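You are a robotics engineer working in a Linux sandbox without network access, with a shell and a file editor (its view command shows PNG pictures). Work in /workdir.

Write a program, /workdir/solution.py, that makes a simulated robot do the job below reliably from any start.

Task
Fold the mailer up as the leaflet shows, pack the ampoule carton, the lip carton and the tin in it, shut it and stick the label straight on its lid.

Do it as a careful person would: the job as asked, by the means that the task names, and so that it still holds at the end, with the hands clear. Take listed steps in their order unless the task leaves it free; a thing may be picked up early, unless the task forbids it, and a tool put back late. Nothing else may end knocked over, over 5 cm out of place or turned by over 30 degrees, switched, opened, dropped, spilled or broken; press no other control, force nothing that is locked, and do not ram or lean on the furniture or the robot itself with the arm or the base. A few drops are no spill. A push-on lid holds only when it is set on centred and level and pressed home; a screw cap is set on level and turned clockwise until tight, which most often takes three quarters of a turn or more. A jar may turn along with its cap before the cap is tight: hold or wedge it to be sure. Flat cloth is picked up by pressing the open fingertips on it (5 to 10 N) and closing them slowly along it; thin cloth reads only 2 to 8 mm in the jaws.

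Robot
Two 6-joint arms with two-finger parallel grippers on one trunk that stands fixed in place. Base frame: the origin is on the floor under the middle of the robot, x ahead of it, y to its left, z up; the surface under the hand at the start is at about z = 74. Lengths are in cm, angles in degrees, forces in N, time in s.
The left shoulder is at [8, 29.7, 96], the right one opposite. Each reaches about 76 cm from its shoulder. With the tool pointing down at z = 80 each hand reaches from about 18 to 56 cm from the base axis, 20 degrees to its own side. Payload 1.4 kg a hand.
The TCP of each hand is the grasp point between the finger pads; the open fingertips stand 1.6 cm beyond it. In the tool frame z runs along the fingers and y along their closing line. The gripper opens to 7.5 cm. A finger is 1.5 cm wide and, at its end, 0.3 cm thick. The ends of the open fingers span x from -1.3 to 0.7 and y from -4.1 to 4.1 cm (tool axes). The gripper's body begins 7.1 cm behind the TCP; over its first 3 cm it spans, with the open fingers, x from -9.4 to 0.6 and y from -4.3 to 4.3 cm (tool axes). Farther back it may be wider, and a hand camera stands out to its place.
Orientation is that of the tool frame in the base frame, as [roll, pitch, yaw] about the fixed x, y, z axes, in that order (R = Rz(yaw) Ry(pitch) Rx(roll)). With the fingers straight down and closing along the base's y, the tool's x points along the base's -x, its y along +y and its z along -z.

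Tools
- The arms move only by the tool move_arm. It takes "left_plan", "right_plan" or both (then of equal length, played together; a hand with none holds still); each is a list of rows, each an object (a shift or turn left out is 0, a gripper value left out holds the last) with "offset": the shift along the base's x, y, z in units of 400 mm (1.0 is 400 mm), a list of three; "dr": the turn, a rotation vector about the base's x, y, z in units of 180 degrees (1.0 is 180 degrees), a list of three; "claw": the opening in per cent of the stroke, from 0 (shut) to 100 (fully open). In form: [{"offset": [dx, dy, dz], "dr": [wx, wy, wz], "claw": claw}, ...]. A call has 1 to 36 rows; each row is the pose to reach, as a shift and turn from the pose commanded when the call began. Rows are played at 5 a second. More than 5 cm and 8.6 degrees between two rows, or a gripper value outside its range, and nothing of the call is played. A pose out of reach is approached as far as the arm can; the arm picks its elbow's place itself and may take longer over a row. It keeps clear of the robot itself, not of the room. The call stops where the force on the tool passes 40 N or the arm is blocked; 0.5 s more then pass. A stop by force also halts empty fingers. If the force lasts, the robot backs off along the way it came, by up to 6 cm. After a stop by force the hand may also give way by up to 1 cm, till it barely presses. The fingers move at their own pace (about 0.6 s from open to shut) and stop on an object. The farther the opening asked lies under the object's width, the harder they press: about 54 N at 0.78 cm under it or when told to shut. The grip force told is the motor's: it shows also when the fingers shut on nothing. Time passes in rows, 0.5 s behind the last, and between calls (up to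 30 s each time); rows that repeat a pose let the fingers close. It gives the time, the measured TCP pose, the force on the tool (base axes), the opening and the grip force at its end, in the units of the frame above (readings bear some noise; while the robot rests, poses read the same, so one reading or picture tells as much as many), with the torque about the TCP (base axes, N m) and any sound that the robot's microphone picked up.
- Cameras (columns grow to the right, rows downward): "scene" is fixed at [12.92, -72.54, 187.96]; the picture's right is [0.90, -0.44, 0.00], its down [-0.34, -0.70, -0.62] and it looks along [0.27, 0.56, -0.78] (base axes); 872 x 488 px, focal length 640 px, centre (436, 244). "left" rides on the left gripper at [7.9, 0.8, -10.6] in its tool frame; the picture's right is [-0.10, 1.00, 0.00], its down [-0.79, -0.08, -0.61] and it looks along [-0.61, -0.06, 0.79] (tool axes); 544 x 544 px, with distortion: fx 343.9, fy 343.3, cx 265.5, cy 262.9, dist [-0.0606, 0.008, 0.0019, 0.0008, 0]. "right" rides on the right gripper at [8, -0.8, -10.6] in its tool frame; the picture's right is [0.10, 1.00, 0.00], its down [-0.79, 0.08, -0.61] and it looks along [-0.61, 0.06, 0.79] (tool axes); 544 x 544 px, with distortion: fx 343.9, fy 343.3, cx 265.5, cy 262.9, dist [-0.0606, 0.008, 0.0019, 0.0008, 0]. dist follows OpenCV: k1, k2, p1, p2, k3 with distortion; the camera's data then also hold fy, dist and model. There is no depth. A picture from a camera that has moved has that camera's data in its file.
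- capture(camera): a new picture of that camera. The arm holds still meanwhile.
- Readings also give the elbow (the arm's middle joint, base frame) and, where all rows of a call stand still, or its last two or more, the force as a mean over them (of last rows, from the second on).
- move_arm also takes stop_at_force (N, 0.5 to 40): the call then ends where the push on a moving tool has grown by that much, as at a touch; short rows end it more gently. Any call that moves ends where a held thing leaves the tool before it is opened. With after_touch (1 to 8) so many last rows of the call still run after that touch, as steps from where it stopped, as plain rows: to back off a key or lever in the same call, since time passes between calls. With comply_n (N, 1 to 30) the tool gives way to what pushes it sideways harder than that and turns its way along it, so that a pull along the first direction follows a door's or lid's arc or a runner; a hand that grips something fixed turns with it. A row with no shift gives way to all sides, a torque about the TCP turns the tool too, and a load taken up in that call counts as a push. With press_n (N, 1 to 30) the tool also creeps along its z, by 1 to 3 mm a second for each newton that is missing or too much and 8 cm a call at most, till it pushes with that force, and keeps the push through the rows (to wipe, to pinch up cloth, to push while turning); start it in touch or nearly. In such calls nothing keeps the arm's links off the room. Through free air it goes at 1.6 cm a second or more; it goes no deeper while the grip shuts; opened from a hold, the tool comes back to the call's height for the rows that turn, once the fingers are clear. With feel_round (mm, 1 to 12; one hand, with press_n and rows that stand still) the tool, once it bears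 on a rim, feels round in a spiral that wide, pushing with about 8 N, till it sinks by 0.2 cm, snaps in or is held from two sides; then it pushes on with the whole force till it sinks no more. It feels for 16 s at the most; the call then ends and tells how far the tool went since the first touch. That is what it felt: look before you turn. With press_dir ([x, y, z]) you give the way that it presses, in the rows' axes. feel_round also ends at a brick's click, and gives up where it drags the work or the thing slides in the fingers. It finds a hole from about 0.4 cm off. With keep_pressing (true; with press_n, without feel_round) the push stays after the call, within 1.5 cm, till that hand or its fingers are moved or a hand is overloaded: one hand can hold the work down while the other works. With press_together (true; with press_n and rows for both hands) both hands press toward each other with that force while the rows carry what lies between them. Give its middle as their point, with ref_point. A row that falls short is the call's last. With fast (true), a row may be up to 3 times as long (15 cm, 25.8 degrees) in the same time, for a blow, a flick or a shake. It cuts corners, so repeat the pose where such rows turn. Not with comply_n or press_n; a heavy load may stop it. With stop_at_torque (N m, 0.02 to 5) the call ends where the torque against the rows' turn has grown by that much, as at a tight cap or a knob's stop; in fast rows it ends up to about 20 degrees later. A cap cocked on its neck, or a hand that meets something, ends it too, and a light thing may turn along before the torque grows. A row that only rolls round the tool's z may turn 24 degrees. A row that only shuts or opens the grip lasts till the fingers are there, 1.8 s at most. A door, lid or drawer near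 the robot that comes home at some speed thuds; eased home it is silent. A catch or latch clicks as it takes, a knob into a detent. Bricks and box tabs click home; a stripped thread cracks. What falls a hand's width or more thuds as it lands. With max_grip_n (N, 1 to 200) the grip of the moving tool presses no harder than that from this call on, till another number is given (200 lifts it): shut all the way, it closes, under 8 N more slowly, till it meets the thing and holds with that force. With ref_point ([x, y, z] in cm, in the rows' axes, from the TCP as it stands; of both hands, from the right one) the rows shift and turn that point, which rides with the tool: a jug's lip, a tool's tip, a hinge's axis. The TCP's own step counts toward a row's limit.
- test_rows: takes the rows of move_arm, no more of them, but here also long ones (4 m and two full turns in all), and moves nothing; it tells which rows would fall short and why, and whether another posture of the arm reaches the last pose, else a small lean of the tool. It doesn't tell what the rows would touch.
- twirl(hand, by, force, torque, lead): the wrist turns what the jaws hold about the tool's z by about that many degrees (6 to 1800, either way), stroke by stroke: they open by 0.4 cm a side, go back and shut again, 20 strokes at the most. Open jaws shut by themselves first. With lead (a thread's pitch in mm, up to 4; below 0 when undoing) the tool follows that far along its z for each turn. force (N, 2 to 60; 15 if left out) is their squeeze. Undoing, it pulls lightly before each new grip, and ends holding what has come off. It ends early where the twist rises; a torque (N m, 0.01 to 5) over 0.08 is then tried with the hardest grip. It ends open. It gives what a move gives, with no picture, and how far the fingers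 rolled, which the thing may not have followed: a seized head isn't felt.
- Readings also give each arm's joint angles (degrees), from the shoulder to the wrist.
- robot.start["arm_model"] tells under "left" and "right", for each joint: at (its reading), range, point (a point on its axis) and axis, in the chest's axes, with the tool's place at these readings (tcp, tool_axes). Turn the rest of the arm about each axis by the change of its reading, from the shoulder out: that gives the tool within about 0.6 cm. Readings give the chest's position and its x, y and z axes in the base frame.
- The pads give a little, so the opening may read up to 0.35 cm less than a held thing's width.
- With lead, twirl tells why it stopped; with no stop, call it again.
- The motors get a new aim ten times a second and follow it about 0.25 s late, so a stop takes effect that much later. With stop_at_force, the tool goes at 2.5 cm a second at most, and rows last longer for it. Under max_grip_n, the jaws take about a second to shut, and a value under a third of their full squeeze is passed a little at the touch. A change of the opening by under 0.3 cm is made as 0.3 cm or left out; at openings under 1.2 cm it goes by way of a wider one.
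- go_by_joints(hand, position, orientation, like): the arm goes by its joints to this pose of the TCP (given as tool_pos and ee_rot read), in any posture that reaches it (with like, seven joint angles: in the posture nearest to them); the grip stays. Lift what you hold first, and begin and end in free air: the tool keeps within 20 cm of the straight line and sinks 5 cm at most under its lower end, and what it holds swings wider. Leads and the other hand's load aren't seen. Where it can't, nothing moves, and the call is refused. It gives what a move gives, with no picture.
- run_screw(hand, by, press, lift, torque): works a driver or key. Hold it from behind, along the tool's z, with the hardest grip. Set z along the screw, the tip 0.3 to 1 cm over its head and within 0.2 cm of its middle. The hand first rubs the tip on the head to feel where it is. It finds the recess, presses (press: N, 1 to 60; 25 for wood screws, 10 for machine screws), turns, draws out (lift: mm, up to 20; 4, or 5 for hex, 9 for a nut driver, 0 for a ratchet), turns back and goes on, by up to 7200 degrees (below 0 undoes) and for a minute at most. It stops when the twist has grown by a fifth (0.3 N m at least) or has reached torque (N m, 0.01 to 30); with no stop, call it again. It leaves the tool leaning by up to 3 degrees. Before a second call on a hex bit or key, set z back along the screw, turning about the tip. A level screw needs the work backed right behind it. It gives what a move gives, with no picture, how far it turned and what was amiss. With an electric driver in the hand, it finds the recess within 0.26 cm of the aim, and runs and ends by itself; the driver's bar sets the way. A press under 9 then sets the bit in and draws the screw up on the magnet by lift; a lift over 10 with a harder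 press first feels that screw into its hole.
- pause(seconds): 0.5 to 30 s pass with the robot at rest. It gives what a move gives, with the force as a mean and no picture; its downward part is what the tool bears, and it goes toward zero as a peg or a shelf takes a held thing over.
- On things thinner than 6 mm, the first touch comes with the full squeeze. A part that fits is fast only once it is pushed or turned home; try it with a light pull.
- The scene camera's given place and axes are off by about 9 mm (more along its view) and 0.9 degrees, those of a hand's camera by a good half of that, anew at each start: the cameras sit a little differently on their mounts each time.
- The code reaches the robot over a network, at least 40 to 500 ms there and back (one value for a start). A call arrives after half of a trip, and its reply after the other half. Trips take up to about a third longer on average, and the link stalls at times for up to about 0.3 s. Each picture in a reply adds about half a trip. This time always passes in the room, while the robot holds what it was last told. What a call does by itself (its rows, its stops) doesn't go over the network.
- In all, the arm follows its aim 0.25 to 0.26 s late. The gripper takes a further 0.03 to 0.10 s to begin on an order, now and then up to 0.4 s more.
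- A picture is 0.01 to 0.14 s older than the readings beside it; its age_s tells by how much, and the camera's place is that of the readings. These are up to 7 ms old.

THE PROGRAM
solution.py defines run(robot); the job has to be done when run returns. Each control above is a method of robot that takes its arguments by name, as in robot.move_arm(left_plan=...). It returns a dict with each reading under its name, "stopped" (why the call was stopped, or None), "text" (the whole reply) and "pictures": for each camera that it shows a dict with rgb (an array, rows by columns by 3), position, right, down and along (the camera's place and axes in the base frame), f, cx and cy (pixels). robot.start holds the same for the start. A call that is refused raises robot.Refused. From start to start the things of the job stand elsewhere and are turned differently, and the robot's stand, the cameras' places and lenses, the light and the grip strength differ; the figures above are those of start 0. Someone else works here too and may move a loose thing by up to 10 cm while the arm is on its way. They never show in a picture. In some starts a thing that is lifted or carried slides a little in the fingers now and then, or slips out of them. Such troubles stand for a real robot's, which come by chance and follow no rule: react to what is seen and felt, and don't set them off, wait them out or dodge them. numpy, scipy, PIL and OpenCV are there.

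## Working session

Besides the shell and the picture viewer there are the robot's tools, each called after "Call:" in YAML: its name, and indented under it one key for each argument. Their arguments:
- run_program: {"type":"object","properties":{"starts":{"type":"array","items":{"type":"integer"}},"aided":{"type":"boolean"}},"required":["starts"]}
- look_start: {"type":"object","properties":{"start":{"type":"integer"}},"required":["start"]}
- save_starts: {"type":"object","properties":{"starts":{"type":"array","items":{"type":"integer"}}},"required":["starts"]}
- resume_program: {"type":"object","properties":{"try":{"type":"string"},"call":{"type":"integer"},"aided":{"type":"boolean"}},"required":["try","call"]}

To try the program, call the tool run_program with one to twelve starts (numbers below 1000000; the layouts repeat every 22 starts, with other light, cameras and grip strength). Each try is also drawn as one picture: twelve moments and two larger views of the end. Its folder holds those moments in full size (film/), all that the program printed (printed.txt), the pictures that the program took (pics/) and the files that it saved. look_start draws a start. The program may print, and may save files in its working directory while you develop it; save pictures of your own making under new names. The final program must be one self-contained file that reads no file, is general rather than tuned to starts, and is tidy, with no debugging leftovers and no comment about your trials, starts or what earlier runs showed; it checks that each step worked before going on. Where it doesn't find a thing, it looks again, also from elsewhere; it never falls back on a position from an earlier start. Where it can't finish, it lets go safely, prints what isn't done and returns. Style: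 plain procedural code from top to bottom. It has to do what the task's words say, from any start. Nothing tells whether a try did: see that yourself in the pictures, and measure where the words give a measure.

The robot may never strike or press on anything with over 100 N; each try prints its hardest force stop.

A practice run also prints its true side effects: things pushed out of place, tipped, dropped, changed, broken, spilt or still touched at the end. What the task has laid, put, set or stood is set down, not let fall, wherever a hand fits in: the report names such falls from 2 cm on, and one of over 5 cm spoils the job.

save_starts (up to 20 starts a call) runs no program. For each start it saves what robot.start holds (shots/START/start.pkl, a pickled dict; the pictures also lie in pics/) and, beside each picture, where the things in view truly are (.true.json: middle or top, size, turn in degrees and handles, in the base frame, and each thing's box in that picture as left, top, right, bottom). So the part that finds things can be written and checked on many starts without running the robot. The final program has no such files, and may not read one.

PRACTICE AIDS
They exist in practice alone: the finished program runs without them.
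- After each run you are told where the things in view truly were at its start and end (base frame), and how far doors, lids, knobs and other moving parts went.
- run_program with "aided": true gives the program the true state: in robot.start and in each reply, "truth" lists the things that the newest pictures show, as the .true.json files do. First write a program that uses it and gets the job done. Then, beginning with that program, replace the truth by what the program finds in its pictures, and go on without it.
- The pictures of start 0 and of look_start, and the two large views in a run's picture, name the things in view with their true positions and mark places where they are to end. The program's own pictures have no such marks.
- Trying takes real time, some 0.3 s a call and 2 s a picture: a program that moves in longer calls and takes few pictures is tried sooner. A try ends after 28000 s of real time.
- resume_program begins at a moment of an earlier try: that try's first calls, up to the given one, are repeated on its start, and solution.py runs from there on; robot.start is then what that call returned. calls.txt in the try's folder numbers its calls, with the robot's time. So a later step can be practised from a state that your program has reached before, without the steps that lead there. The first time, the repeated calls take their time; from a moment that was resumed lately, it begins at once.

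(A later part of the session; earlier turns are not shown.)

```bash
cd /workdir && ls && wc -l src/* dev/* && cat src/10_arm.py
```

```text
dev
old
pics
runs
shots
solution.py
src
start0
v
   261 src/10_arm.py
   222 src/20_mailer.py
   275 src/40_fold.py
    88 src/45_walls.py
    76 src/50_pack.py
   105 src/55_lid.py
   115 dev/aid.py
    34 dev/base.py
    26 dev/coll.py
    19 dev/coll0.py
    27 dev/e2.py
    56 dev/e3.py
    32 dev/e_lift.py
    74 dev/exp.py
    38 dev/kin.py
     3 dev/lg
    16 dev/mk
    12 dev/p1.py
     1 dev/probes.py
    14 dev/sheet.py
    13 dev/t1.py
    29 dev/t2.py
    17 dev/t3.py
    21 dev/t4.py
    33 dev/t5.py
    48 dev/t6.py
     8 dev/t7.py
    26 dev/t8.py
    17 dev/t9.py
     6 dev/truthlook.py
  1712 total
"""Folds the mailer, packs the three goods in it, shuts it and sticks the label on its lid.

Lengths are in cm, angles in degrees and forces in N. Places on the mailer are given as
(u, v, z): u along the floor to the right, v toward the lid, z above the table. A hand's
strokes are written as for the right hand, and mirrored in u for the left.
"""
import re
from collections import namedtuple
from itertools import product
from types import SimpleNamespace

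import cv2
import numpy as np
from scipy.optimize import least_squares
from scipy.spatial import cKDTree
from scipy.spatial.transform import Rotation

HANDS = ('left', 'right')
OTHER = {'left': 'right', 'right': 'left'}
OUTWARD = {'left': -1, 'right': 1}
TABLE = 74.0
X, Y, Z = np.eye(3)
S = SimpleNamespace()


class Failed(Exception):
    """A step that could not be done."""


# ---------------------------------------------------------------- geometry

def about(axis, degrees):
    return Rotation.from_rotvec(np.multiply.outer(degrees, axis), degrees=True).as_matrix()


def turn_between(a, b):
    """The rotation vector, in degrees, that takes orientation a to b."""
    return Rotation.from_matrix(b @ np.swapaxes(a, -1, -2)).as_rotvec(degrees=True)


def turned(vector):
    return Rotation.from_rotvec(vector, degrees=True).as_matrix()


def cos_sin(degrees):
    return np.cos(np.radians(degrees)), np.sin(np.radians(degrees))


def wrap(degrees, period=360):
    return (degrees + period / 2) % period - period / 2


def length(vectors):
    return np.linalg.norm(vectors, axis=-1)


# ---------------------------------------------------------------- the arms

LIMITS = np.array([[-148, 173], [-88, 118], [22, 175], [-88, 88], [2, 178], [-118, 118]], float)
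STIFFNESS = np.array([80, 80, 80, 10, 10, 10.0])
JOINT_FRICTION = np.array([0.3, 0.9, 0.55, 0.45, 0.4, 0.4])
TOOL_DOWN = np.diag([-1.0, 1.0, -1.0])
FINGERTIP = 1.6
WRIST_TO_TIP = np.array([4.4, 0, 16.63 + FINGERTIP])
FULL_GAP = 7.5
BEAM = (16.3, 88.7)


def row_of_balls(link, first, last, radius, count):
    return [(link, *centre, radius) for centre in np.linspace(first, last, count)]


# Link (upper arm, forearm, wrist, hand), centre in that link's frame and radius.
ARM_BALLS = np.array(
    row_of_balls(0, (0, 0, 13), (0, 0, 26.4), 4.2, 3)
    + row_of_balls(1, (0, 0, 0), (2.3, 0, 6), 5.5, 2)
    + row_of_balls(1, (4, 0, 7), (21, 0, 5), 3.2, 6)
    + row_of_balls(1, (24.6, 0, 6), (24.6, 0, 6), 4.6, 1)
    + row_of_balls(2, (0.4, 0, 6), (4.5, 0, 2.6), 2.9, 3)
    + row_of_balls(2, (5, 0, 0), (7.2, 0, -1.2), 2.8, 2)
    + row_of_balls(2, (7.5, 0, 1), (7.5, 0, 2.4), 2.6, 2)
    + row_of_balls(3, (-4.4, 0, -19.6), (-4.4, 0, -13.6), 3.0, 3)
    + row_of_balls(3, (-8, -2.9, -10.2), (-0.8, -2.9, -10.2), 1.6, 4)
    + row_of_balls(3, (-8, 2.9, -10.2), (-0.8, 2.9, -10.2), 1.6, 4)
    + row_of_balls(3, (-8, 0, -10.2), (-0.8, 0, -10.2), 1.6, 2)
    + row_of_balls(3, (1, 0, -13.1), (6, 0, -13.1), 1.2, 3)
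    + row_of_balls(3, (8.5, 0, -13), (8.5, 0, -13), 2.2, 1))
# A finger as balls: x and z from its tip, and radius.
FINGER_BALLS = np.array([(0, -0.5, 0.5), (-0.4, -2, 0.7), (0, -4, 0.7), (-2.3, -4, 0.7),
                         (-0.2, -6.6, 0.9), (-2.2, -6.6, 0.9), (-4.2, -6.6, 0.9)])

NO_LOAD = np.zeros((0, 4))

# A waypoint: the middle between the fingertips, the tool's axes, the push and the opening.
Way = namedtuple('Way', 'p R push gap')


def shoulder(hand):
    return np.array([6, -30.0 * OUTWARD[hand], 96])


def joints_for(hand, p, R):
    """Joint angles for stacks of fingertip poses; an elbow angle of zero marks those out of reach."""
    side = -OUTWARD[hand]
    wrist = p - R @ WRIST_TO_TIP - shoulder(hand)
    azimuth = np.degrees(np.arctan2(wrist[:, 1], wrist[:, 0]))
    pitch, roll, spin = Rotation.from_matrix(about(Z, -azimuth) @ R @ TOOL_DOWN).as_euler('YXZ', degrees=True).T
    out = length(wrist[:, :2]) - 2 + 7.4 * cos_sin(pitch)[1]
    up = wrist[:, 2] + 7.4 * cos_sin(pitch)[0]
    upper, fore = 26.4, np.hypot(24.5, 6)
    cosine = (out ** 2 + up ** 2 - upper ** 2 - fore ** 2) / (2 * upper * fore)
    bend = np.arccos(np.clip(cosine, -1, 1))
    second = np.degrees(np.arctan2(out, up) - np.arctan2(fore * np.sin(bend), upper + fore * np.cos(bend)))
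    third = np.degrees(bend + np.arctan2(6, 24.5)) - 100 * np.maximum(cosine - 1, 0)
    return np.column_stack([-side * azimuth, second, third, pitch - second - third + 180, 90 + side * roll, side * spin])


def link_frames(hand, q):
    """Origins and axes of the upper arm, the forearm, the wrist and the fingertips."""
    side = -OUTWARD[hand]
    swing = about(Z, -side * q[:, 0])
    upper = swing @ about(Y, q[:, 1])
    fore = upper @ about(Y, q[:, 2] - 90)
    wrist = fore @ about(Y, q[:, 3] - 90)
    tool = wrist @ about(X, side * (q[:, 4] - 90)) @ about(Z, side * q[:, 5]) @ TOOL_DOWN
    root = shoulder(hand) + swing @ [2, 0, 0]
    elbow = root + upper @ [0, 0, 26.4]
    joint = elbow + fore @ [24.5, 0, 6] + wrist @ [0, 0, -7.4]
    return np.stack([root, elbow, joint, joint + tool @ WRIST_TO_TIP], 1), np.stack([upper, fore, wrist, tool], 1)


def tip_poses(hand, q):
    origins, axes = link_frames(hand, q)
    return origins[:, 3], axes[:, 3]


def loaded_joints(hand, ways):
    """The joint angles of the waypoints, and those to command so that the soft joints give their push."""
    q = joints_for(hand, np.array([w.p for w in ways]), np.array([w.R for w in ways]))
    push = np.array([w.push for w in ways])
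    if not push.any():
        return q, q
    here = tip_poses(hand, q)[0]
    levers = np.stack([tip_poses(hand, q + nudge)[0] - here for nudge in 0.01 * np.eye(6)], 1) / np.radians(0.01) / 100
    return q, q + np.degrees(np.einsum('njk,nk->nj', levers, push) / STIFFNESS)


def limit_margin(q):
    return min((q - LIMITS[:, 0]).min(), (LIMITS[:, 1] - q).min())


def arm_balls(hand, q, gaps):
    """Centres (row, ball, xyz) and radii of the balls that fill the arm, then its fingers, then what they hold."""
    origins, axes = link_frames(hand, q)
    link = ARM_BALLS[:, 0].astype(int)
    centres = [origins[:, link] + np.einsum('nbij,bj->nbi', axes[:, link], ARM_BALLS[:, 1:4])]
    for side in (-1, 1):
        across = side * (np.asarray(gaps)[:, None] / 2 + 0.1 - 0.1 * FINGER_BALLS[:, 1])
        local = np.stack(np.broadcast_arrays(FINGER_BALLS[:, 0], across, FINGER_BALLS[:, 1]), -1)
        centres.append(origins[:, 3:] + np.einsum('nij,nbj->nbi', axes[:, 3], local))
    load = S.load[hand]
    centres.append(origins[:, 3:] + np.einsum('nij,bj->nbi', axes[:, 3], load[:, :3]))
    return np.concatenate(centres, 1), np.r_[ARM_BALLS[:, 4], FINGER_BALLS[:, 2], FINGER_BALLS[:, 2], load[:, 3]]


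def between(a, b, share):
    return Way(a.p + share * (b.p - a.p), turned(share * turn_between(a.R, b.R)) @ a.R,
               a.push + share * (b.push - a.push), a.gap + share * (b.gap - a.gap))


def steps_between(a, b, cm, degrees):
    return max(1, int(np.ceil(max(length(b.p - a.p) / cm, length(turn_between(a.R, b.R)) / degrees,
                                  length(b.push - a.push) / 8, abs(b.gap - a.gap) / (1.2 * cm)))))


def filled(plans, cm, degrees):
    """The hands' waypoints with steps between them, in equal number for each hand."""
    dense = {hand: [ways[0]] for hand, ways in plans.items()}
    for k in range(1, len(next(iter(plans.values())))):
        count = max(steps_between(ways[k - 1], ways[k], cm, degrees) for ways in plans.values())
        for hand, ways in plans.items():
            dense[hand] += [between(ways[k - 1], ways[k], (i + 1) / count) for i in range(count)]
    return dense


# ---------------------------------------------------------------- moving

def reading(hand):
    """The fingertips' pose as the robot reads it."""
    R = Rotation.from_euler('xyz', S.reply[hand + '_ee_rot'], degrees=True).as_matrix()
    return Way(S.reply[hand + '_tool_pos'] + FINGERTIP * R[:, 2], R, np.zeros(3), S.reply[hand + '_finger_gap'])


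def start_from_reading(hand, gap):
    S.aim[hand] = S.sent[hand] = reading(hand)._replace(gap=gap)
    S.lead[hand] = np.zeros(6)


def commands(hand, ways):
    """Poses to command for these waypoints, ahead of them by the load and by the joints' friction."""
    q = loaded_joints(hand, ways)[1]
    if limit_margin(q[1:]) < -3:
        raise Failed(f'the {hand} hand cannot reach a place')
    leads = [S.lead[hand]]
    for step in np.diff(q, axis=0):
        leads.append(np.clip(leads[-1] + step / 0.25, -1, 1))
    S.lead[hand] = leads[-1]
    q = np.clip(q + np.array(leads) * JOINT_FRICTION, LIMITS[:, 0] + 0.5, LIMITS[:, 1] - 0.5)
    poses = [Way(p, R, np.zeros(3), w.gap) for p, R, w in zip(*tip_poses(hand, q), ways)]
    return [S.sent[hand]] + poses[1:]


def row_for(origin, way):
    shift = way.p - origin.p - FINGERTIP * (way.R[:, 2] - origin.R[:, 2])
    return {'offset': (shift / 40).tolist(), 'dr': (turn_between(origin.R, way.R) / 180).tolist(),
            'claw': float(np.clip(100 * way.gap / FULL_GAP, 0, 100))}


def move(plans, cm=3.5, degrees=7, settle=1, carrying=False, **options):
    """Takes the hands through their waypoints together. Tells whether they went without a stop.

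    Card that slides off a finger also stops a call; unless a thing is being carried, the hands then go on.
    """
    dense = filled({hand: [S.aim[hand], *ways] for hand, ways in plans.items()}, cm, degrees)
    rows = {hand: commands(hand, ways) for hand, ways in dense.items()}
    rows = {hand: ways + ways[-1:] * settle for hand, ways in rows.items()}
    for _ in range(20):
        rows = filled({hand: [S.sent[hand], *ways[1:]] for hand, ways in rows.items()}, 4.6, 8.3)
        S.reply = S.robot.move_arm(**{hand + '_plan': [row_for(ways[0], w) for w in ways[1:37]]
                                      for hand, ways in rows.items()}, **options)
        stopped = S.reply['stopped'] or ''
        S.clicks += S.reply['text'].count('click')
        if stopped or 'out of reach' in S.reply['text']:
            held, aims = dict(S.sent), dict(S.aim)
            for hand in HANDS if stopped else plans:
                start_from_reading(hand, S.sent[hand].gap)
            if carrying or 'left the tool' not in stopped:
                return False
            S.aim.update(aims)
            rows = {hand: ways[int(re.search(r'row (\d+)', stopped)[1]) - 1:] for hand, ways in rows.items()}
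            rows = {hand: rows.get(hand, [held[hand]] * len(rows[next(iter(rows))])) for hand in HANDS}
            continue
        rows = {hand: ways[min(36, len(ways) - 1):] for hand, ways in rows.items()}
        S.sent.update({hand: ways[0] for hand, ways in rows.items()})
        if len(rows[next(iter(rows))]) == 1:
            S.aim.update({hand: ways[-1] for hand, ways in plans.items()})
            return True
    return False


def stroke(hand, ways, cm=1.2, **options):
    if not move({hand: ways}, cm, **options):
        raise Failed(f'the {hand} hand was stopped on its way')


def grip(hand, gap, force=200, wait=0):
    stroke(hand, [S.aim[hand]._replace(gap=gap)], cm=FULL_GAP, settle=1 + round(5 * wait), max_grip_n=force)


def shifted(way, shift):
    return way._replace(p=way.p + shift, push=np.zeros(3))
```

```bash
cd /workdir && cat src/20_mailer.py && cat dev/aid.py && cat dev/mk dev/lg
```

```text
# ---------------------------------------------------------------- the mailer

CARD = 0.3
FLOOR_U, FLOOR_V, WALL = 10.33, 5.65, 6.8
EAR_U, TOP_U, INNER_U, FLAP_U = 10.0, 17.12, 17.8, 24.35
LID_V, TUCK_V, WING_U = 12.45, 23.38, 9.25
EAR = np.array([(EAR_U, 6.05), (15.1, 6.05), (15.1, 10.8), (12.75, 12.2), (EAR_U, 12.2)])
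WING = np.array([(WING_U, 12.7), (9.9, 12.75), (11.3, 13.35), (13.0, 14.7), (14.4, 16.6), (15.05, 18.8),
                 (15.05, 20.7), (WING_U, 22.8)])

# A panel: the one it hangs on, a point of its hinge, the way it runs from there, and its flat outline.
Panel = namedtuple('Panel', 'parent hinge runs outline')


def rectangle(u0, u1, v0, v1):
    return np.array([(u0, v0), (u1, v0), (u1, v1), (u0, v1)])


def blank_panels():
    panels = {
        'floor': Panel(None, (0, 0), Y, rectangle(-FLOOR_U, FLOOR_U, -FLOOR_V, FLOOR_V)),
        'front wall': Panel('floor', (0, -FLOOR_V), -Y, rectangle(-EAR_U, EAR_U, -LID_V, -FLOOR_V)),
        'back wall': Panel('floor', (0, FLOOR_V), Y, rectangle(-EAR_U, EAR_U, FLOOR_V, LID_V)),
        'lid': Panel('back wall', (0, LID_V), Y, rectangle(-WING_U, WING_U, LID_V, TUCK_V)),
        'tuck flap': Panel('lid', (0, TUCK_V), Y, np.array([(-8.75, TUCK_V), (8.75, TUCK_V), (8.75, 27.5), (8.2, 28.9),
                                                           (6.8, 29.5), (-6.8, 29.5), (-8.2, 28.9), (-8.75, 27.5)]))}
    for side, s in OUTWARD.items():
        for name, parent, hinge, outline in (
                ('front ear', 'front wall', EAR_U, EAR * (1, -1)),
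                ('back ear', 'back wall', EAR_U, EAR),
                ('wing', 'lid', WING_U, WING),
                ('outer wall', 'floor', FLOOR_U, rectangle(FLOOR_U, TOP_U, -FLOOR_V, FLOOR_V)),
                ('wall top', side + ' outer wall', TOP_U, rectangle(TOP_U, INNER_U, -5.35, 5.35)),
                ('inner wall', side + ' wall top', INNER_U,
                 np.array([(INNER_U, -5.3), (FLAP_U, -4.95), (FLAP_U, 4.95), (INNER_U, 5.3)]))):
            panels[f'{side} {name}'] = Panel(parent, (s * hinge, 0), s * X, outline * (s, 1))
    return panels


PANELS = blank_panels()


def panel_frames(folds):
    """For each panel the turn and shift that take its flat outline to its place on the mailer."""
    frames = {None: (np.eye(3), CARD / 2 * Z)}
    for name, panel in PANELS.items():
        R, t = frames[panel.parent]
        fold, hinge = about(np.cross(panel.runs, Z), folds.get(name, 0.0)), np.array([*panel.hinge, 0])
        frames[name] = R @ fold, t + R @ (hinge - fold @ hinge)
    return frames


def grid_in(outline, step):
    low, high = outline.min(0), outline.max(0)
    axes = [np.linspace(a, b, int(np.ceil((b - a) / step)) + 1) for a, b in zip(low, high)]
    contour = outline.astype(np.float32)
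    return np.array([p for p in product(*axes) if cv2.pointPolygonTest(contour, p, True) > -0.2])


def along_outline(outline, step):
    return np.vstack([np.linspace(a, b, int(np.ceil(length(b - a) / step)), endpoint=False)
                      for a, b in zip(outline, np.roll(outline, -1, 0))])


PANEL_POINTS = {name: grid_in(panel.outline, 1.3) for name, panel in PANELS.items()}
BLANK_OUTLINE = np.pad(np.vstack([along_outline(panel.outline, 3) for panel in PANELS.values()]), ((0, 0), (0, 1)))


def placed(pose, points):
    """Points of a thing's own frame in the base frame, for its pose (x, y, yaw) on the table."""
    return np.asarray(points) @ about(Z, pose[2]).T + (pose[0], pose[1], TABLE)


def mailer_points(folds, without=()):
    frames = panel_frames(folds)
    return placed(S.mailer, np.vstack([points @ frames[name][0][:, :2].T + frames[name][1]
                                       for name, points in PANEL_POINTS.items() if name not in without]))


def tool(lean=0, forward=0, yaw=0, spin=0):
    """Tool axes on the mailer. At zero the fingers point down and close along u, with the camera in front.

    The hand leans out to its own side and the fingers point forward; a spin of 90 puts the camera outside.
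    """
    return about(Z, -yaw) @ about(Y, lean) @ about(X, forward) @ about(Z, spin + 90) @ TOOL_DOWN


def at(hand, place, R, gap=0.0, push=(0, 0, 0), finger=None, pose=None):
    """A waypoint on the mailer, mirrored for the left hand.

    With finger (a direction), it is the tip of the finger on that side that comes to the place.
    """
    place = np.array(place, float)
    if finger is not None:
        place -= np.sign(R[:, 1] @ finger) * gap / 2 * R[:, 1]
    pose = S.mailer if pose is None else pose
    to_base = about(Z, pose[2]) @ np.diag([OUTWARD[hand], 1, 1])
    return Way(placed(pose, np.zeros(3)) + to_base @ place + S.slip[hand],
               S.twist[hand] @ to_base @ R @ np.diag([1, OUTWARD[hand], 1]), to_base @ np.array(push, float), gap)


def dip(R):
    """How far the lowest corner of the shut fingers lies under the middle of their tips."""
    return 0.5 * abs(R[2, 0]) + 0.3 * abs(R[2, 1])


def tip_on_mailer(hand):
    offset = reading(hand).p - S.slip[hand] - placed(S.mailer, np.zeros(3))
    return offset @ about(Z, S.mailer[2]) * (OUTWARD[hand], 1, 1)


# ---------------------------------------------------------------- choosing postures and routes

SIZES = {'tray': (13, 30, 2.2), 'feeder': (12, 11.8, 7.6), 'label': (6, 8, 7.6)}


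def obstacles(without=(), sweeps=()):
    """Points of all that stands on the table, with the mailer also in the given further states of folding."""
    clouds = [mailer_points({**S.folds, **folds}, without) for folds in ({}, *sweeps)]
    for name, (width, depth, height) in SIZES.items():
        if name in S.places and name not in without:
            top = grid_in(rectangle(-width / 2, width / 2, -depth / 2, depth / 2), 1.5)
            clouds += [placed(S.places[name], np.c_[top, np.full(len(top), z)]) for z in np.arange(height, 0, -2.5)]
    points = np.vstack([*clouds, shoulder('left') - 50 * X])
    return cKDTree(points[points[:, 2] > TABLE + 0.9])


def swept(hand, ways):
    """The balls that the arm fills along these waypoints, as it stands and as it is commanded."""
    dense = filled({hand: list(ways)}, 4, 12)[hand]
    q, commanded = loaded_joints(hand, dense)
    gaps, strain = [w.gap for w in dense], length((commanded - q)[:, 3:] * (1.4, 1, 0.5)).max()
    if commanded is not q:
        q, gaps = np.vstack([q, commanded]), gaps * 2
    centres, radii = arm_balls(hand, q, gaps)
    return SimpleNamespace(q=q, centres=centres, radii=radii, real=len(dense), strain=strain)


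def room_for(arm, cloud, other):
    """The least room between an arm and the other arm, the robot's beam, the table and the things on it."""
    centres = arm.centres[:arm.real]
    rooms = [(cloud.query(centres, distance_upper_bound=9)[0] - arm.radii).min(),
             (centres[..., 2] - TABLE - arm.radii)[:, :len(ARM_BALLS)].min()]
    ahead, above = arm.centres[:, 5:, 0] - BEAM[0], arm.centres[:, 5:, 2] - BEAM[1]
    rooms.append((np.hypot(np.maximum(ahead, 0), np.maximum(above, 0)) - arm.radii[5:]).min())
    if other is not None:
        for radius in np.unique(other.radii):
            tree = cKDTree(other.centres[:, other.radii == radius].reshape(-1, 3))
            rooms.append((tree.query(arm.centres, distance_upper_bound=16)[0] - arm.radii).min() - radius - 0.5)
    return min(rooms)


def trouble(hand, ways, cloud, other):
    """A cost that grows as the waypoints near the joints' limits, a stretched arm, a strained wrist or a collision."""
    arm = swept(hand, ways)
    margin = limit_margin(arm.q)
    if margin < 1:
        return 1000 - margin
    room = room_for(arm, cloud, other)
    return (max(7 - margin, 0) + 0.1 * max(55 - arm.q[:, 2].min(), 0) + 0.3 * max(arm.strain - 9, 0) + 5 * max(arm.strain - 16, 0)
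            + 4 * max(1.5 - room, 0) + 30 * max(0.3 - room, 0))


def standing(hand):
    return swept(hand, [S.aim[hand]])


def choose(hand, make, cloud, other, **choices):
    """The arguments for make whose waypoints are the least trouble. Of each choice the first is liked best."""
    ranked = sorted(product(*(enumerate(values) for values in choices.values())), key=lambda c: sum(k for k, _ in c))
    best, least = None, np.inf
    for combination in ranked:
        cost = 0.5 * sum(k for k, _ in combination)
        if cost >= least:
            break
        arguments = dict(zip(choices, (value for _, value in combination)))
        cost += trouble(hand, make(**arguments), cloud, other)
        if cost < least:
            best, least = arguments, cost
    if least >= 1000:
        raise Failed(f'the {hand} hand finds no posture for its work')
    return best


def by_joints(hand, nodes):
    """Waypoints that lead from node to node evenly in all joints."""
    q = joints_for(hand, np.array([w.p for w in nodes]), np.array([w.R for w in nodes]))
    ways = []
    for k, node in enumerate(nodes[1:]):
        count = steps_between(nodes[k], node, 3, 6)
        inner = tip_poses(hand, np.linspace(q[k], q[k + 1], count + 1))
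        gaps = np.linspace(nodes[k].gap, node.gap, count + 1)
        ways += [Way(p, R, np.zeros(3), gap) for p, R, gap in zip(*inner, gaps)][1:-1] + [node]
    return ways


def parked(hand, gap):
    return Way(np.array([31, -27.0 * OUTWARD[hand], TABLE + 20]), TOOL_DOWN, np.zeros(3), gap)


def travel(hand, goal, **options):
    """Goes through free air by the most direct route that keeps clear."""
    here = shifted(S.aim[hand], 0)
    cloud, other = obstacles(), standing(OTHER[hand])
    toward_park = parked(hand, goal.gap).p - (here.p + goal.p) / 2
    detours = [np.zeros(3), 4 * Z, 8 * Z, 13 * Z, 0.4 * toward_park, 8 * Z - 6 * X, 0.8 * toward_park]
    best, least = None, np.inf
    for k, detour in enumerate(detours):
        nodes = [here, shifted(here, detour), shifted(goal, detour), goal] if k else [here, goal]
        ways = by_joints(hand, nodes)
        cost = 0.5 * k + trouble(hand, [here, *ways], cloud, other)
        if cost < least:
            best, least = ways, cost
        if least <= 0.5 * (k + 1):
            break
    stroke(hand, best, cm=4, degrees=8, **options)


def park(hand):
    travel(hand, parked(hand, S.aim[hand].gap))


# ================================================================ development aids
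import builtins, pickle, json, base64, sys, time
np.set_printoptions(precision=2, suppress=True, linewidth=200)
T = {}; QS = []
DRY = __name__ == '__main__'
def log(*a):
    if DRY: builtins.print(*a)
    else:
        with open('log.txt', 'a') as f: builtins.print(*a, file=f)
def note(r):
    for t in r.get('truth') or []: T[t['name']] = t
def short(n): return ''.join(w[0] if w not in ('wing', 'top') else w[0].upper() for w in n.split())
def angles(r):
    d = {t['name'].replace('mailer ', ''): t for t in r.get('truth') or []}
    m = d.get('mailer')
    return (f"{m['centre'][0]},{m['centre'][1]},{m['yaw']:.0f} t{m.get('tilt')} " if m else '') + ' '.join(short(n) + ':%.0f' % t['now'] for n, t in sorted(d.items()) if 'now' in t and abs(t['now']) > 1.5)
class Spy:
    def __init__(self, robot): self.r = robot; self.start = robot.start; self.n = 0; self.Refused = robot.Refused; self.looks = []
    def move_arm(self, **kw):
        r = self.r.move_arm(**kw); self.n += 1; note(r)
        extra = [l for l in r['text'].split('\n') if l and not l.startswith(('left_', 'right_', 'left joints allow', 'right joints allow', 'time_s', 'chest', 'truth', 'stops so'))]
        if extra or r['stopped']: log('   TEXT', (r['stopped'] or '')[:75], [e[:150] for e in extra if not e.startswith('stopped')], r['left_ft_force'], r['right_ft_force'])
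        return r
    def capture(self, camera):
        r = self.r.capture(camera=camera); self.n += 1; note(r)
        log(f'#{self.n + BASE} cap {camera[0]}', angles(r))
        self.looks.append(dict(call=self.n + BASE, camera=camera, truth=dict(T), fresh=[t['name'] for t in r.get('truth') or []], state=state(), reply={k: v for k, v in r.items() if k not in ('pictures', 'truth')}))
        if not DRY: pickle.dump(self.looks, open('looks.pkl', 'wb'))
        return r
    def __getattr__(self, k): return getattr(self.r, k)
def state(): return pickle.loads(pickle.dumps({k: (v if k not in ('aim', 'sent') else {h: tuple(w) for h, w in v.items()}) for k, v in vars(S).items() if k not in ('robot', 'reply')}))
def checkpoint(name):
    log(f'== CHECKPOINT {name} call {S.robot.n + BASE} t={S.reply["time_s"]}')
    if not DRY: pickle.dump((S.robot.n + BASE, state(), T), open(f'cp_{name}.pkl', 'wb'))
def why(arm, cloud, other):
    c = arm.centres[:arm.real]; d, i = cloud.query(c); d = d - arm.radii; r, b = np.unravel_index(d.argmin(), d.shape)
    loc = (cloud.data[i[r, b]] - placed(S.mailer, np.zeros(3))) @ about(Z, S.mailer[2])
    out = 'cloud %.1f ball %d row %d/%d at %s' % (d.min(), b, r, arm.real, loc.round(0))
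    out += ' table %.1f' % (c[..., 2] - TABLE - arm.radii)[:, :len(ARM_BALLS)].min()
    out += ' beam %.1f' % (np.hypot(np.maximum(arm.centres[:, 5:, 0] - BEAM[0], 0), np.maximum(arm.centres[:, 5:, 2] - BEAM[1], 0)) - arm.radii[5:]).min()
    if other is not None: out += ' arm %.1f' % min((length(arm.centres[:, :, None] - o[None, None]) - arm.radii[:, None] - other.radii).min() for o in other.centres)
    return out
_move, _choose = move, choose
def move(plans, *a, **k):
    ok = _move(plans, *a, **k)
    if not DRY and ok:
        for h in plans: QS.append((h, loaded_joints(h, [S.aim[h]]), loaded_joints(h, [S.sent[h]])[0], S.lead[h], S.reply[h + '_joint angles'], S.aim[h].push))
        pickle.dump(QS, open('qs.pkl', 'wb'))
    f = sys._getframe(1); names = []
    while f and len(names) < 2:
        if f.f_code.co_name not in ('stroke', 'grip'): names.append(f'{f.f_code.co_name}:{f.f_lineno}')
        f = f.f_back
    if VERBOSE and not DRY and (VERBOSE > 1 or not names[0].startswith(('travel', 'let_go')) or not ok):
        B = about(Z, S.mailer[2])
        for h, w in plans.items():
            f1 = lambda v: ' '.join('%.1f' % x for x in v)
            log(f'#{S.robot.n + BASE} {names[0].split(":")[0]} {h[0]} tip {f1(tip_on_mailer(h))} err {f1((reading(h).p - w[-1].p) @ B * (OUTWARD[h], 1, 1))} F {" ".join("%.0f" % x for x in np.array(S.reply[h + "_ft_force"]) @ B * (OUTWARD[h], 1, 1))} g{S.reply[h + "_finger_gap"]} |', angles(S.reply))
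    return ok
def choose(hand, make, cloud, other, **choices):
    t = time.time(); c = _choose(hand, make, cloud, other, **choices); ways = make(**c); arm = swept(hand, ways)
    cost = trouble(hand, ways, cloud, other)
    if cost > 3 or (DRY and '-v' in sys.argv):
        log('  choose', sys._getframe(1).f_code.co_name, hand[0], {k: (v if np.ndim(v) < 2 else [i for i, x in enumerate(choices[k]) if x is v][0]) for k, v in c.items()},
            'cost %.1f margin %.0f q3 %.0f strain %.0f room %.1f (%.1fs)' % (cost, limit_margin(arm.q), arm.q[:, 2].min(), arm.strain, room_for(arm, cloud, other), time.time() - t), why(arm, cloud, other) if room_for(arm, cloud, other) < 1 else '')
    return c
_stroke = stroke
def stroke(hand, ways, *a, **k):
    if sys._getframe(1).f_code.co_name == 'travel':
        arm = swept(hand, [S.aim[hand]._replace(push=np.zeros(3)), *ways]); room = room_for(arm, obstacles(), standing(OTHER[hand]))
        if room < 0.5: log('  TRAVEL', hand, sys._getframe(2).f_code.co_name, 'room %.1f margin %.0f' % (room, limit_margin(arm.q)), why(arm, obstacles(), standing(OTHER[hand])))
    return _stroke(hand, ways, *a, **k)
def expect(**k):
    if DRY: S.folds.update({a.replace('_', ' '): b for a, b in k.items()})
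def pose_of(t): return np.array([t['centre'][0], t['centre'][1], t['yaw']])
def from_truth():
    if DRY and hasattr(S, 'mailer') and S.goods: return
    S.mailer = pose_of(T['mailer'])
    S.folds.update({n[7:].replace('lid wing', 'wing'): t['now'] for n, t in T.items() if 'now' in t and n.startswith('mailer ')})
    for a, b in (('tray', 'goods tray'), ('feeder', 'label feeder'), ('label', 'label')):
        if b in T: S.places[a] = pose_of(T[b])
    if 'feeder' not in S.places: S.places['feeder'] = np.r_[placed(S.places['label'], (0, 4.3, 0))[:2], S.places['label'][2]]
    if 'tray' not in S.places: S.places['tray'] = np.array([T['tin']['centre'][0] + 3.2, T['tin']['centre'][1], -90])
    for n, turn in (('ampoule carton', 90), ('lip carton', 0), ('tin', 0)):
        if n in T: S.goods[n] = pose_of(T[n]) + (0, 0, turn)
    S.edge = S.places['label'][0] - 21.5
class Dry:
    Refused = RuntimeError
    def __init__(self, start):
        self.start = pickle.load(open(f'/workdir/shots/{start}/start.pkl', 'rb')); self.time = 0; self.pics = 0
        self.start['truth'] = sum((json.load(open(f'/workdir/shots/{start}/pics/000_{c}.true.json'))['things'] for c in ('scene', 'left', 'right')), [])
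        self.s = {k: v for k, v in self.start.items() if k != 'truth'}; self.s['text'] = ''
    def move_arm(self, **kw):
        for h in HANDS:
            for r in kw.get(h + '_plan', [])[-1:]:
                self.s[h + '_tool_pos'] = np.array(self.s[h + '_tool_pos']) + 40 * np.array(r['offset'])
                self.s[h + '_ee_rot'] = Rotation.from_matrix(turned(180 * np.array(r['dr'])) @ Rotation.from_euler('xyz', self.s[h + '_ee_rot'], degrees=True).as_matrix()).as_euler('xyz', degrees=True)
                self.s[h + '_finger_gap'] = r['claw'] * 0.075; n = len(kw[h + '_plan'])
        self.s['time_s'] = round(self.s['time_s'] + 0.8 + 0.2 * n, 1)
        return dict(self.s)
    def capture(self, camera): return dict(self.s)
def begin(robot):
    global BASE
    S.robot = Spy(robot); S.reply = robot.start; note(robot.start)
    S.aim, S.sent, S.lead, S.folds, S.places = {}, {}, {}, {}, {}; S.clicks = 0; S.load = {h: NO_LOAD for h in HANDS}; S.goods = {}
    S.slip, S.twist = {h: np.zeros(3) for h in HANDS}, {h: np.eye(3) for h in HANDS}
    for h in HANDS: start_from_reading(h, robot.start[h + '_finger_gap'])
    if RESUME:
        BASE, st, t = pickle.loads(base64.b64decode(RESUME)); T.update(t)
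        for k, v in st.items(): setattr(S, k, v if k not in ('aim', 'sent') else {h: Way(*w) for h, w in v.items()})
        if not DRY: note(robot.start)
        else:
            for h, w in S.sent.items(): robot.s.update({h + '_tool_pos': w.p - FINGERTIP * w.R[:, 2], h + '_ee_rot': Rotation.from_matrix(w.R).as_euler('xyz', degrees=True)})
BASE, VERBOSE, RESUME = 0, 1, None
#!/usr/bin/env python3
"""mk TEST [-r cp.pkl] [-d starts...] [-u]: builds solution.py from src + dev aids, and dry-runs it"""
import sys,glob,base64,subprocess,os
os.chdir('/workdir'); a=sys.argv[1:]
parts=sorted(glob.glob('src/*.py'))+['dev/aid.py']+([] if '-u' in a else ['dev/truthlook.py'])+[a[0]]
s=''.join(open(p).read() for p in parts)
if '-r' in a: s+='RESUME = %r\n'%base64.b64encode(open(a[a.index('-r')+1],'rb').read())
s+='''if DRY:
    run(Dry(int(sys.argv[1]))); print('dry ok', S.reply['time_s'], 's', S.robot.n, 'calls', len(S.robot.looks), 'looks')
'''
open('solution.py','w').write(s); compile(s,'solution.py','exec')
if '-d' in a:
    for k in a[a.index('-d')+1:]:
        if not k.isdigit(): break
        r=subprocess.run(['python3','solution.py',k]+(['-v'] if '-v' in a else []),capture_output=True,text=True)
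        print('--- start',k); print('\n'.join(l for l in r.stdout.split('\n') if l and ' cap ' not in l and 'CHECKP' not in l)+r.stderr[-600:])
#!/bin/bash
# lg [run-number-or-dir] [grep pattern]
cd /workdir; if [ -z "$1" ] || [ "$1" = - ]; then d=$(ls -d runs/* | tail -1); else d=$(ls -d runs/$1* | tail -1); fi; echo $d; grep -E "${2:-.}" $d/log.txt | cut -c1-200; cat $d/printed.txt | tail -8
```

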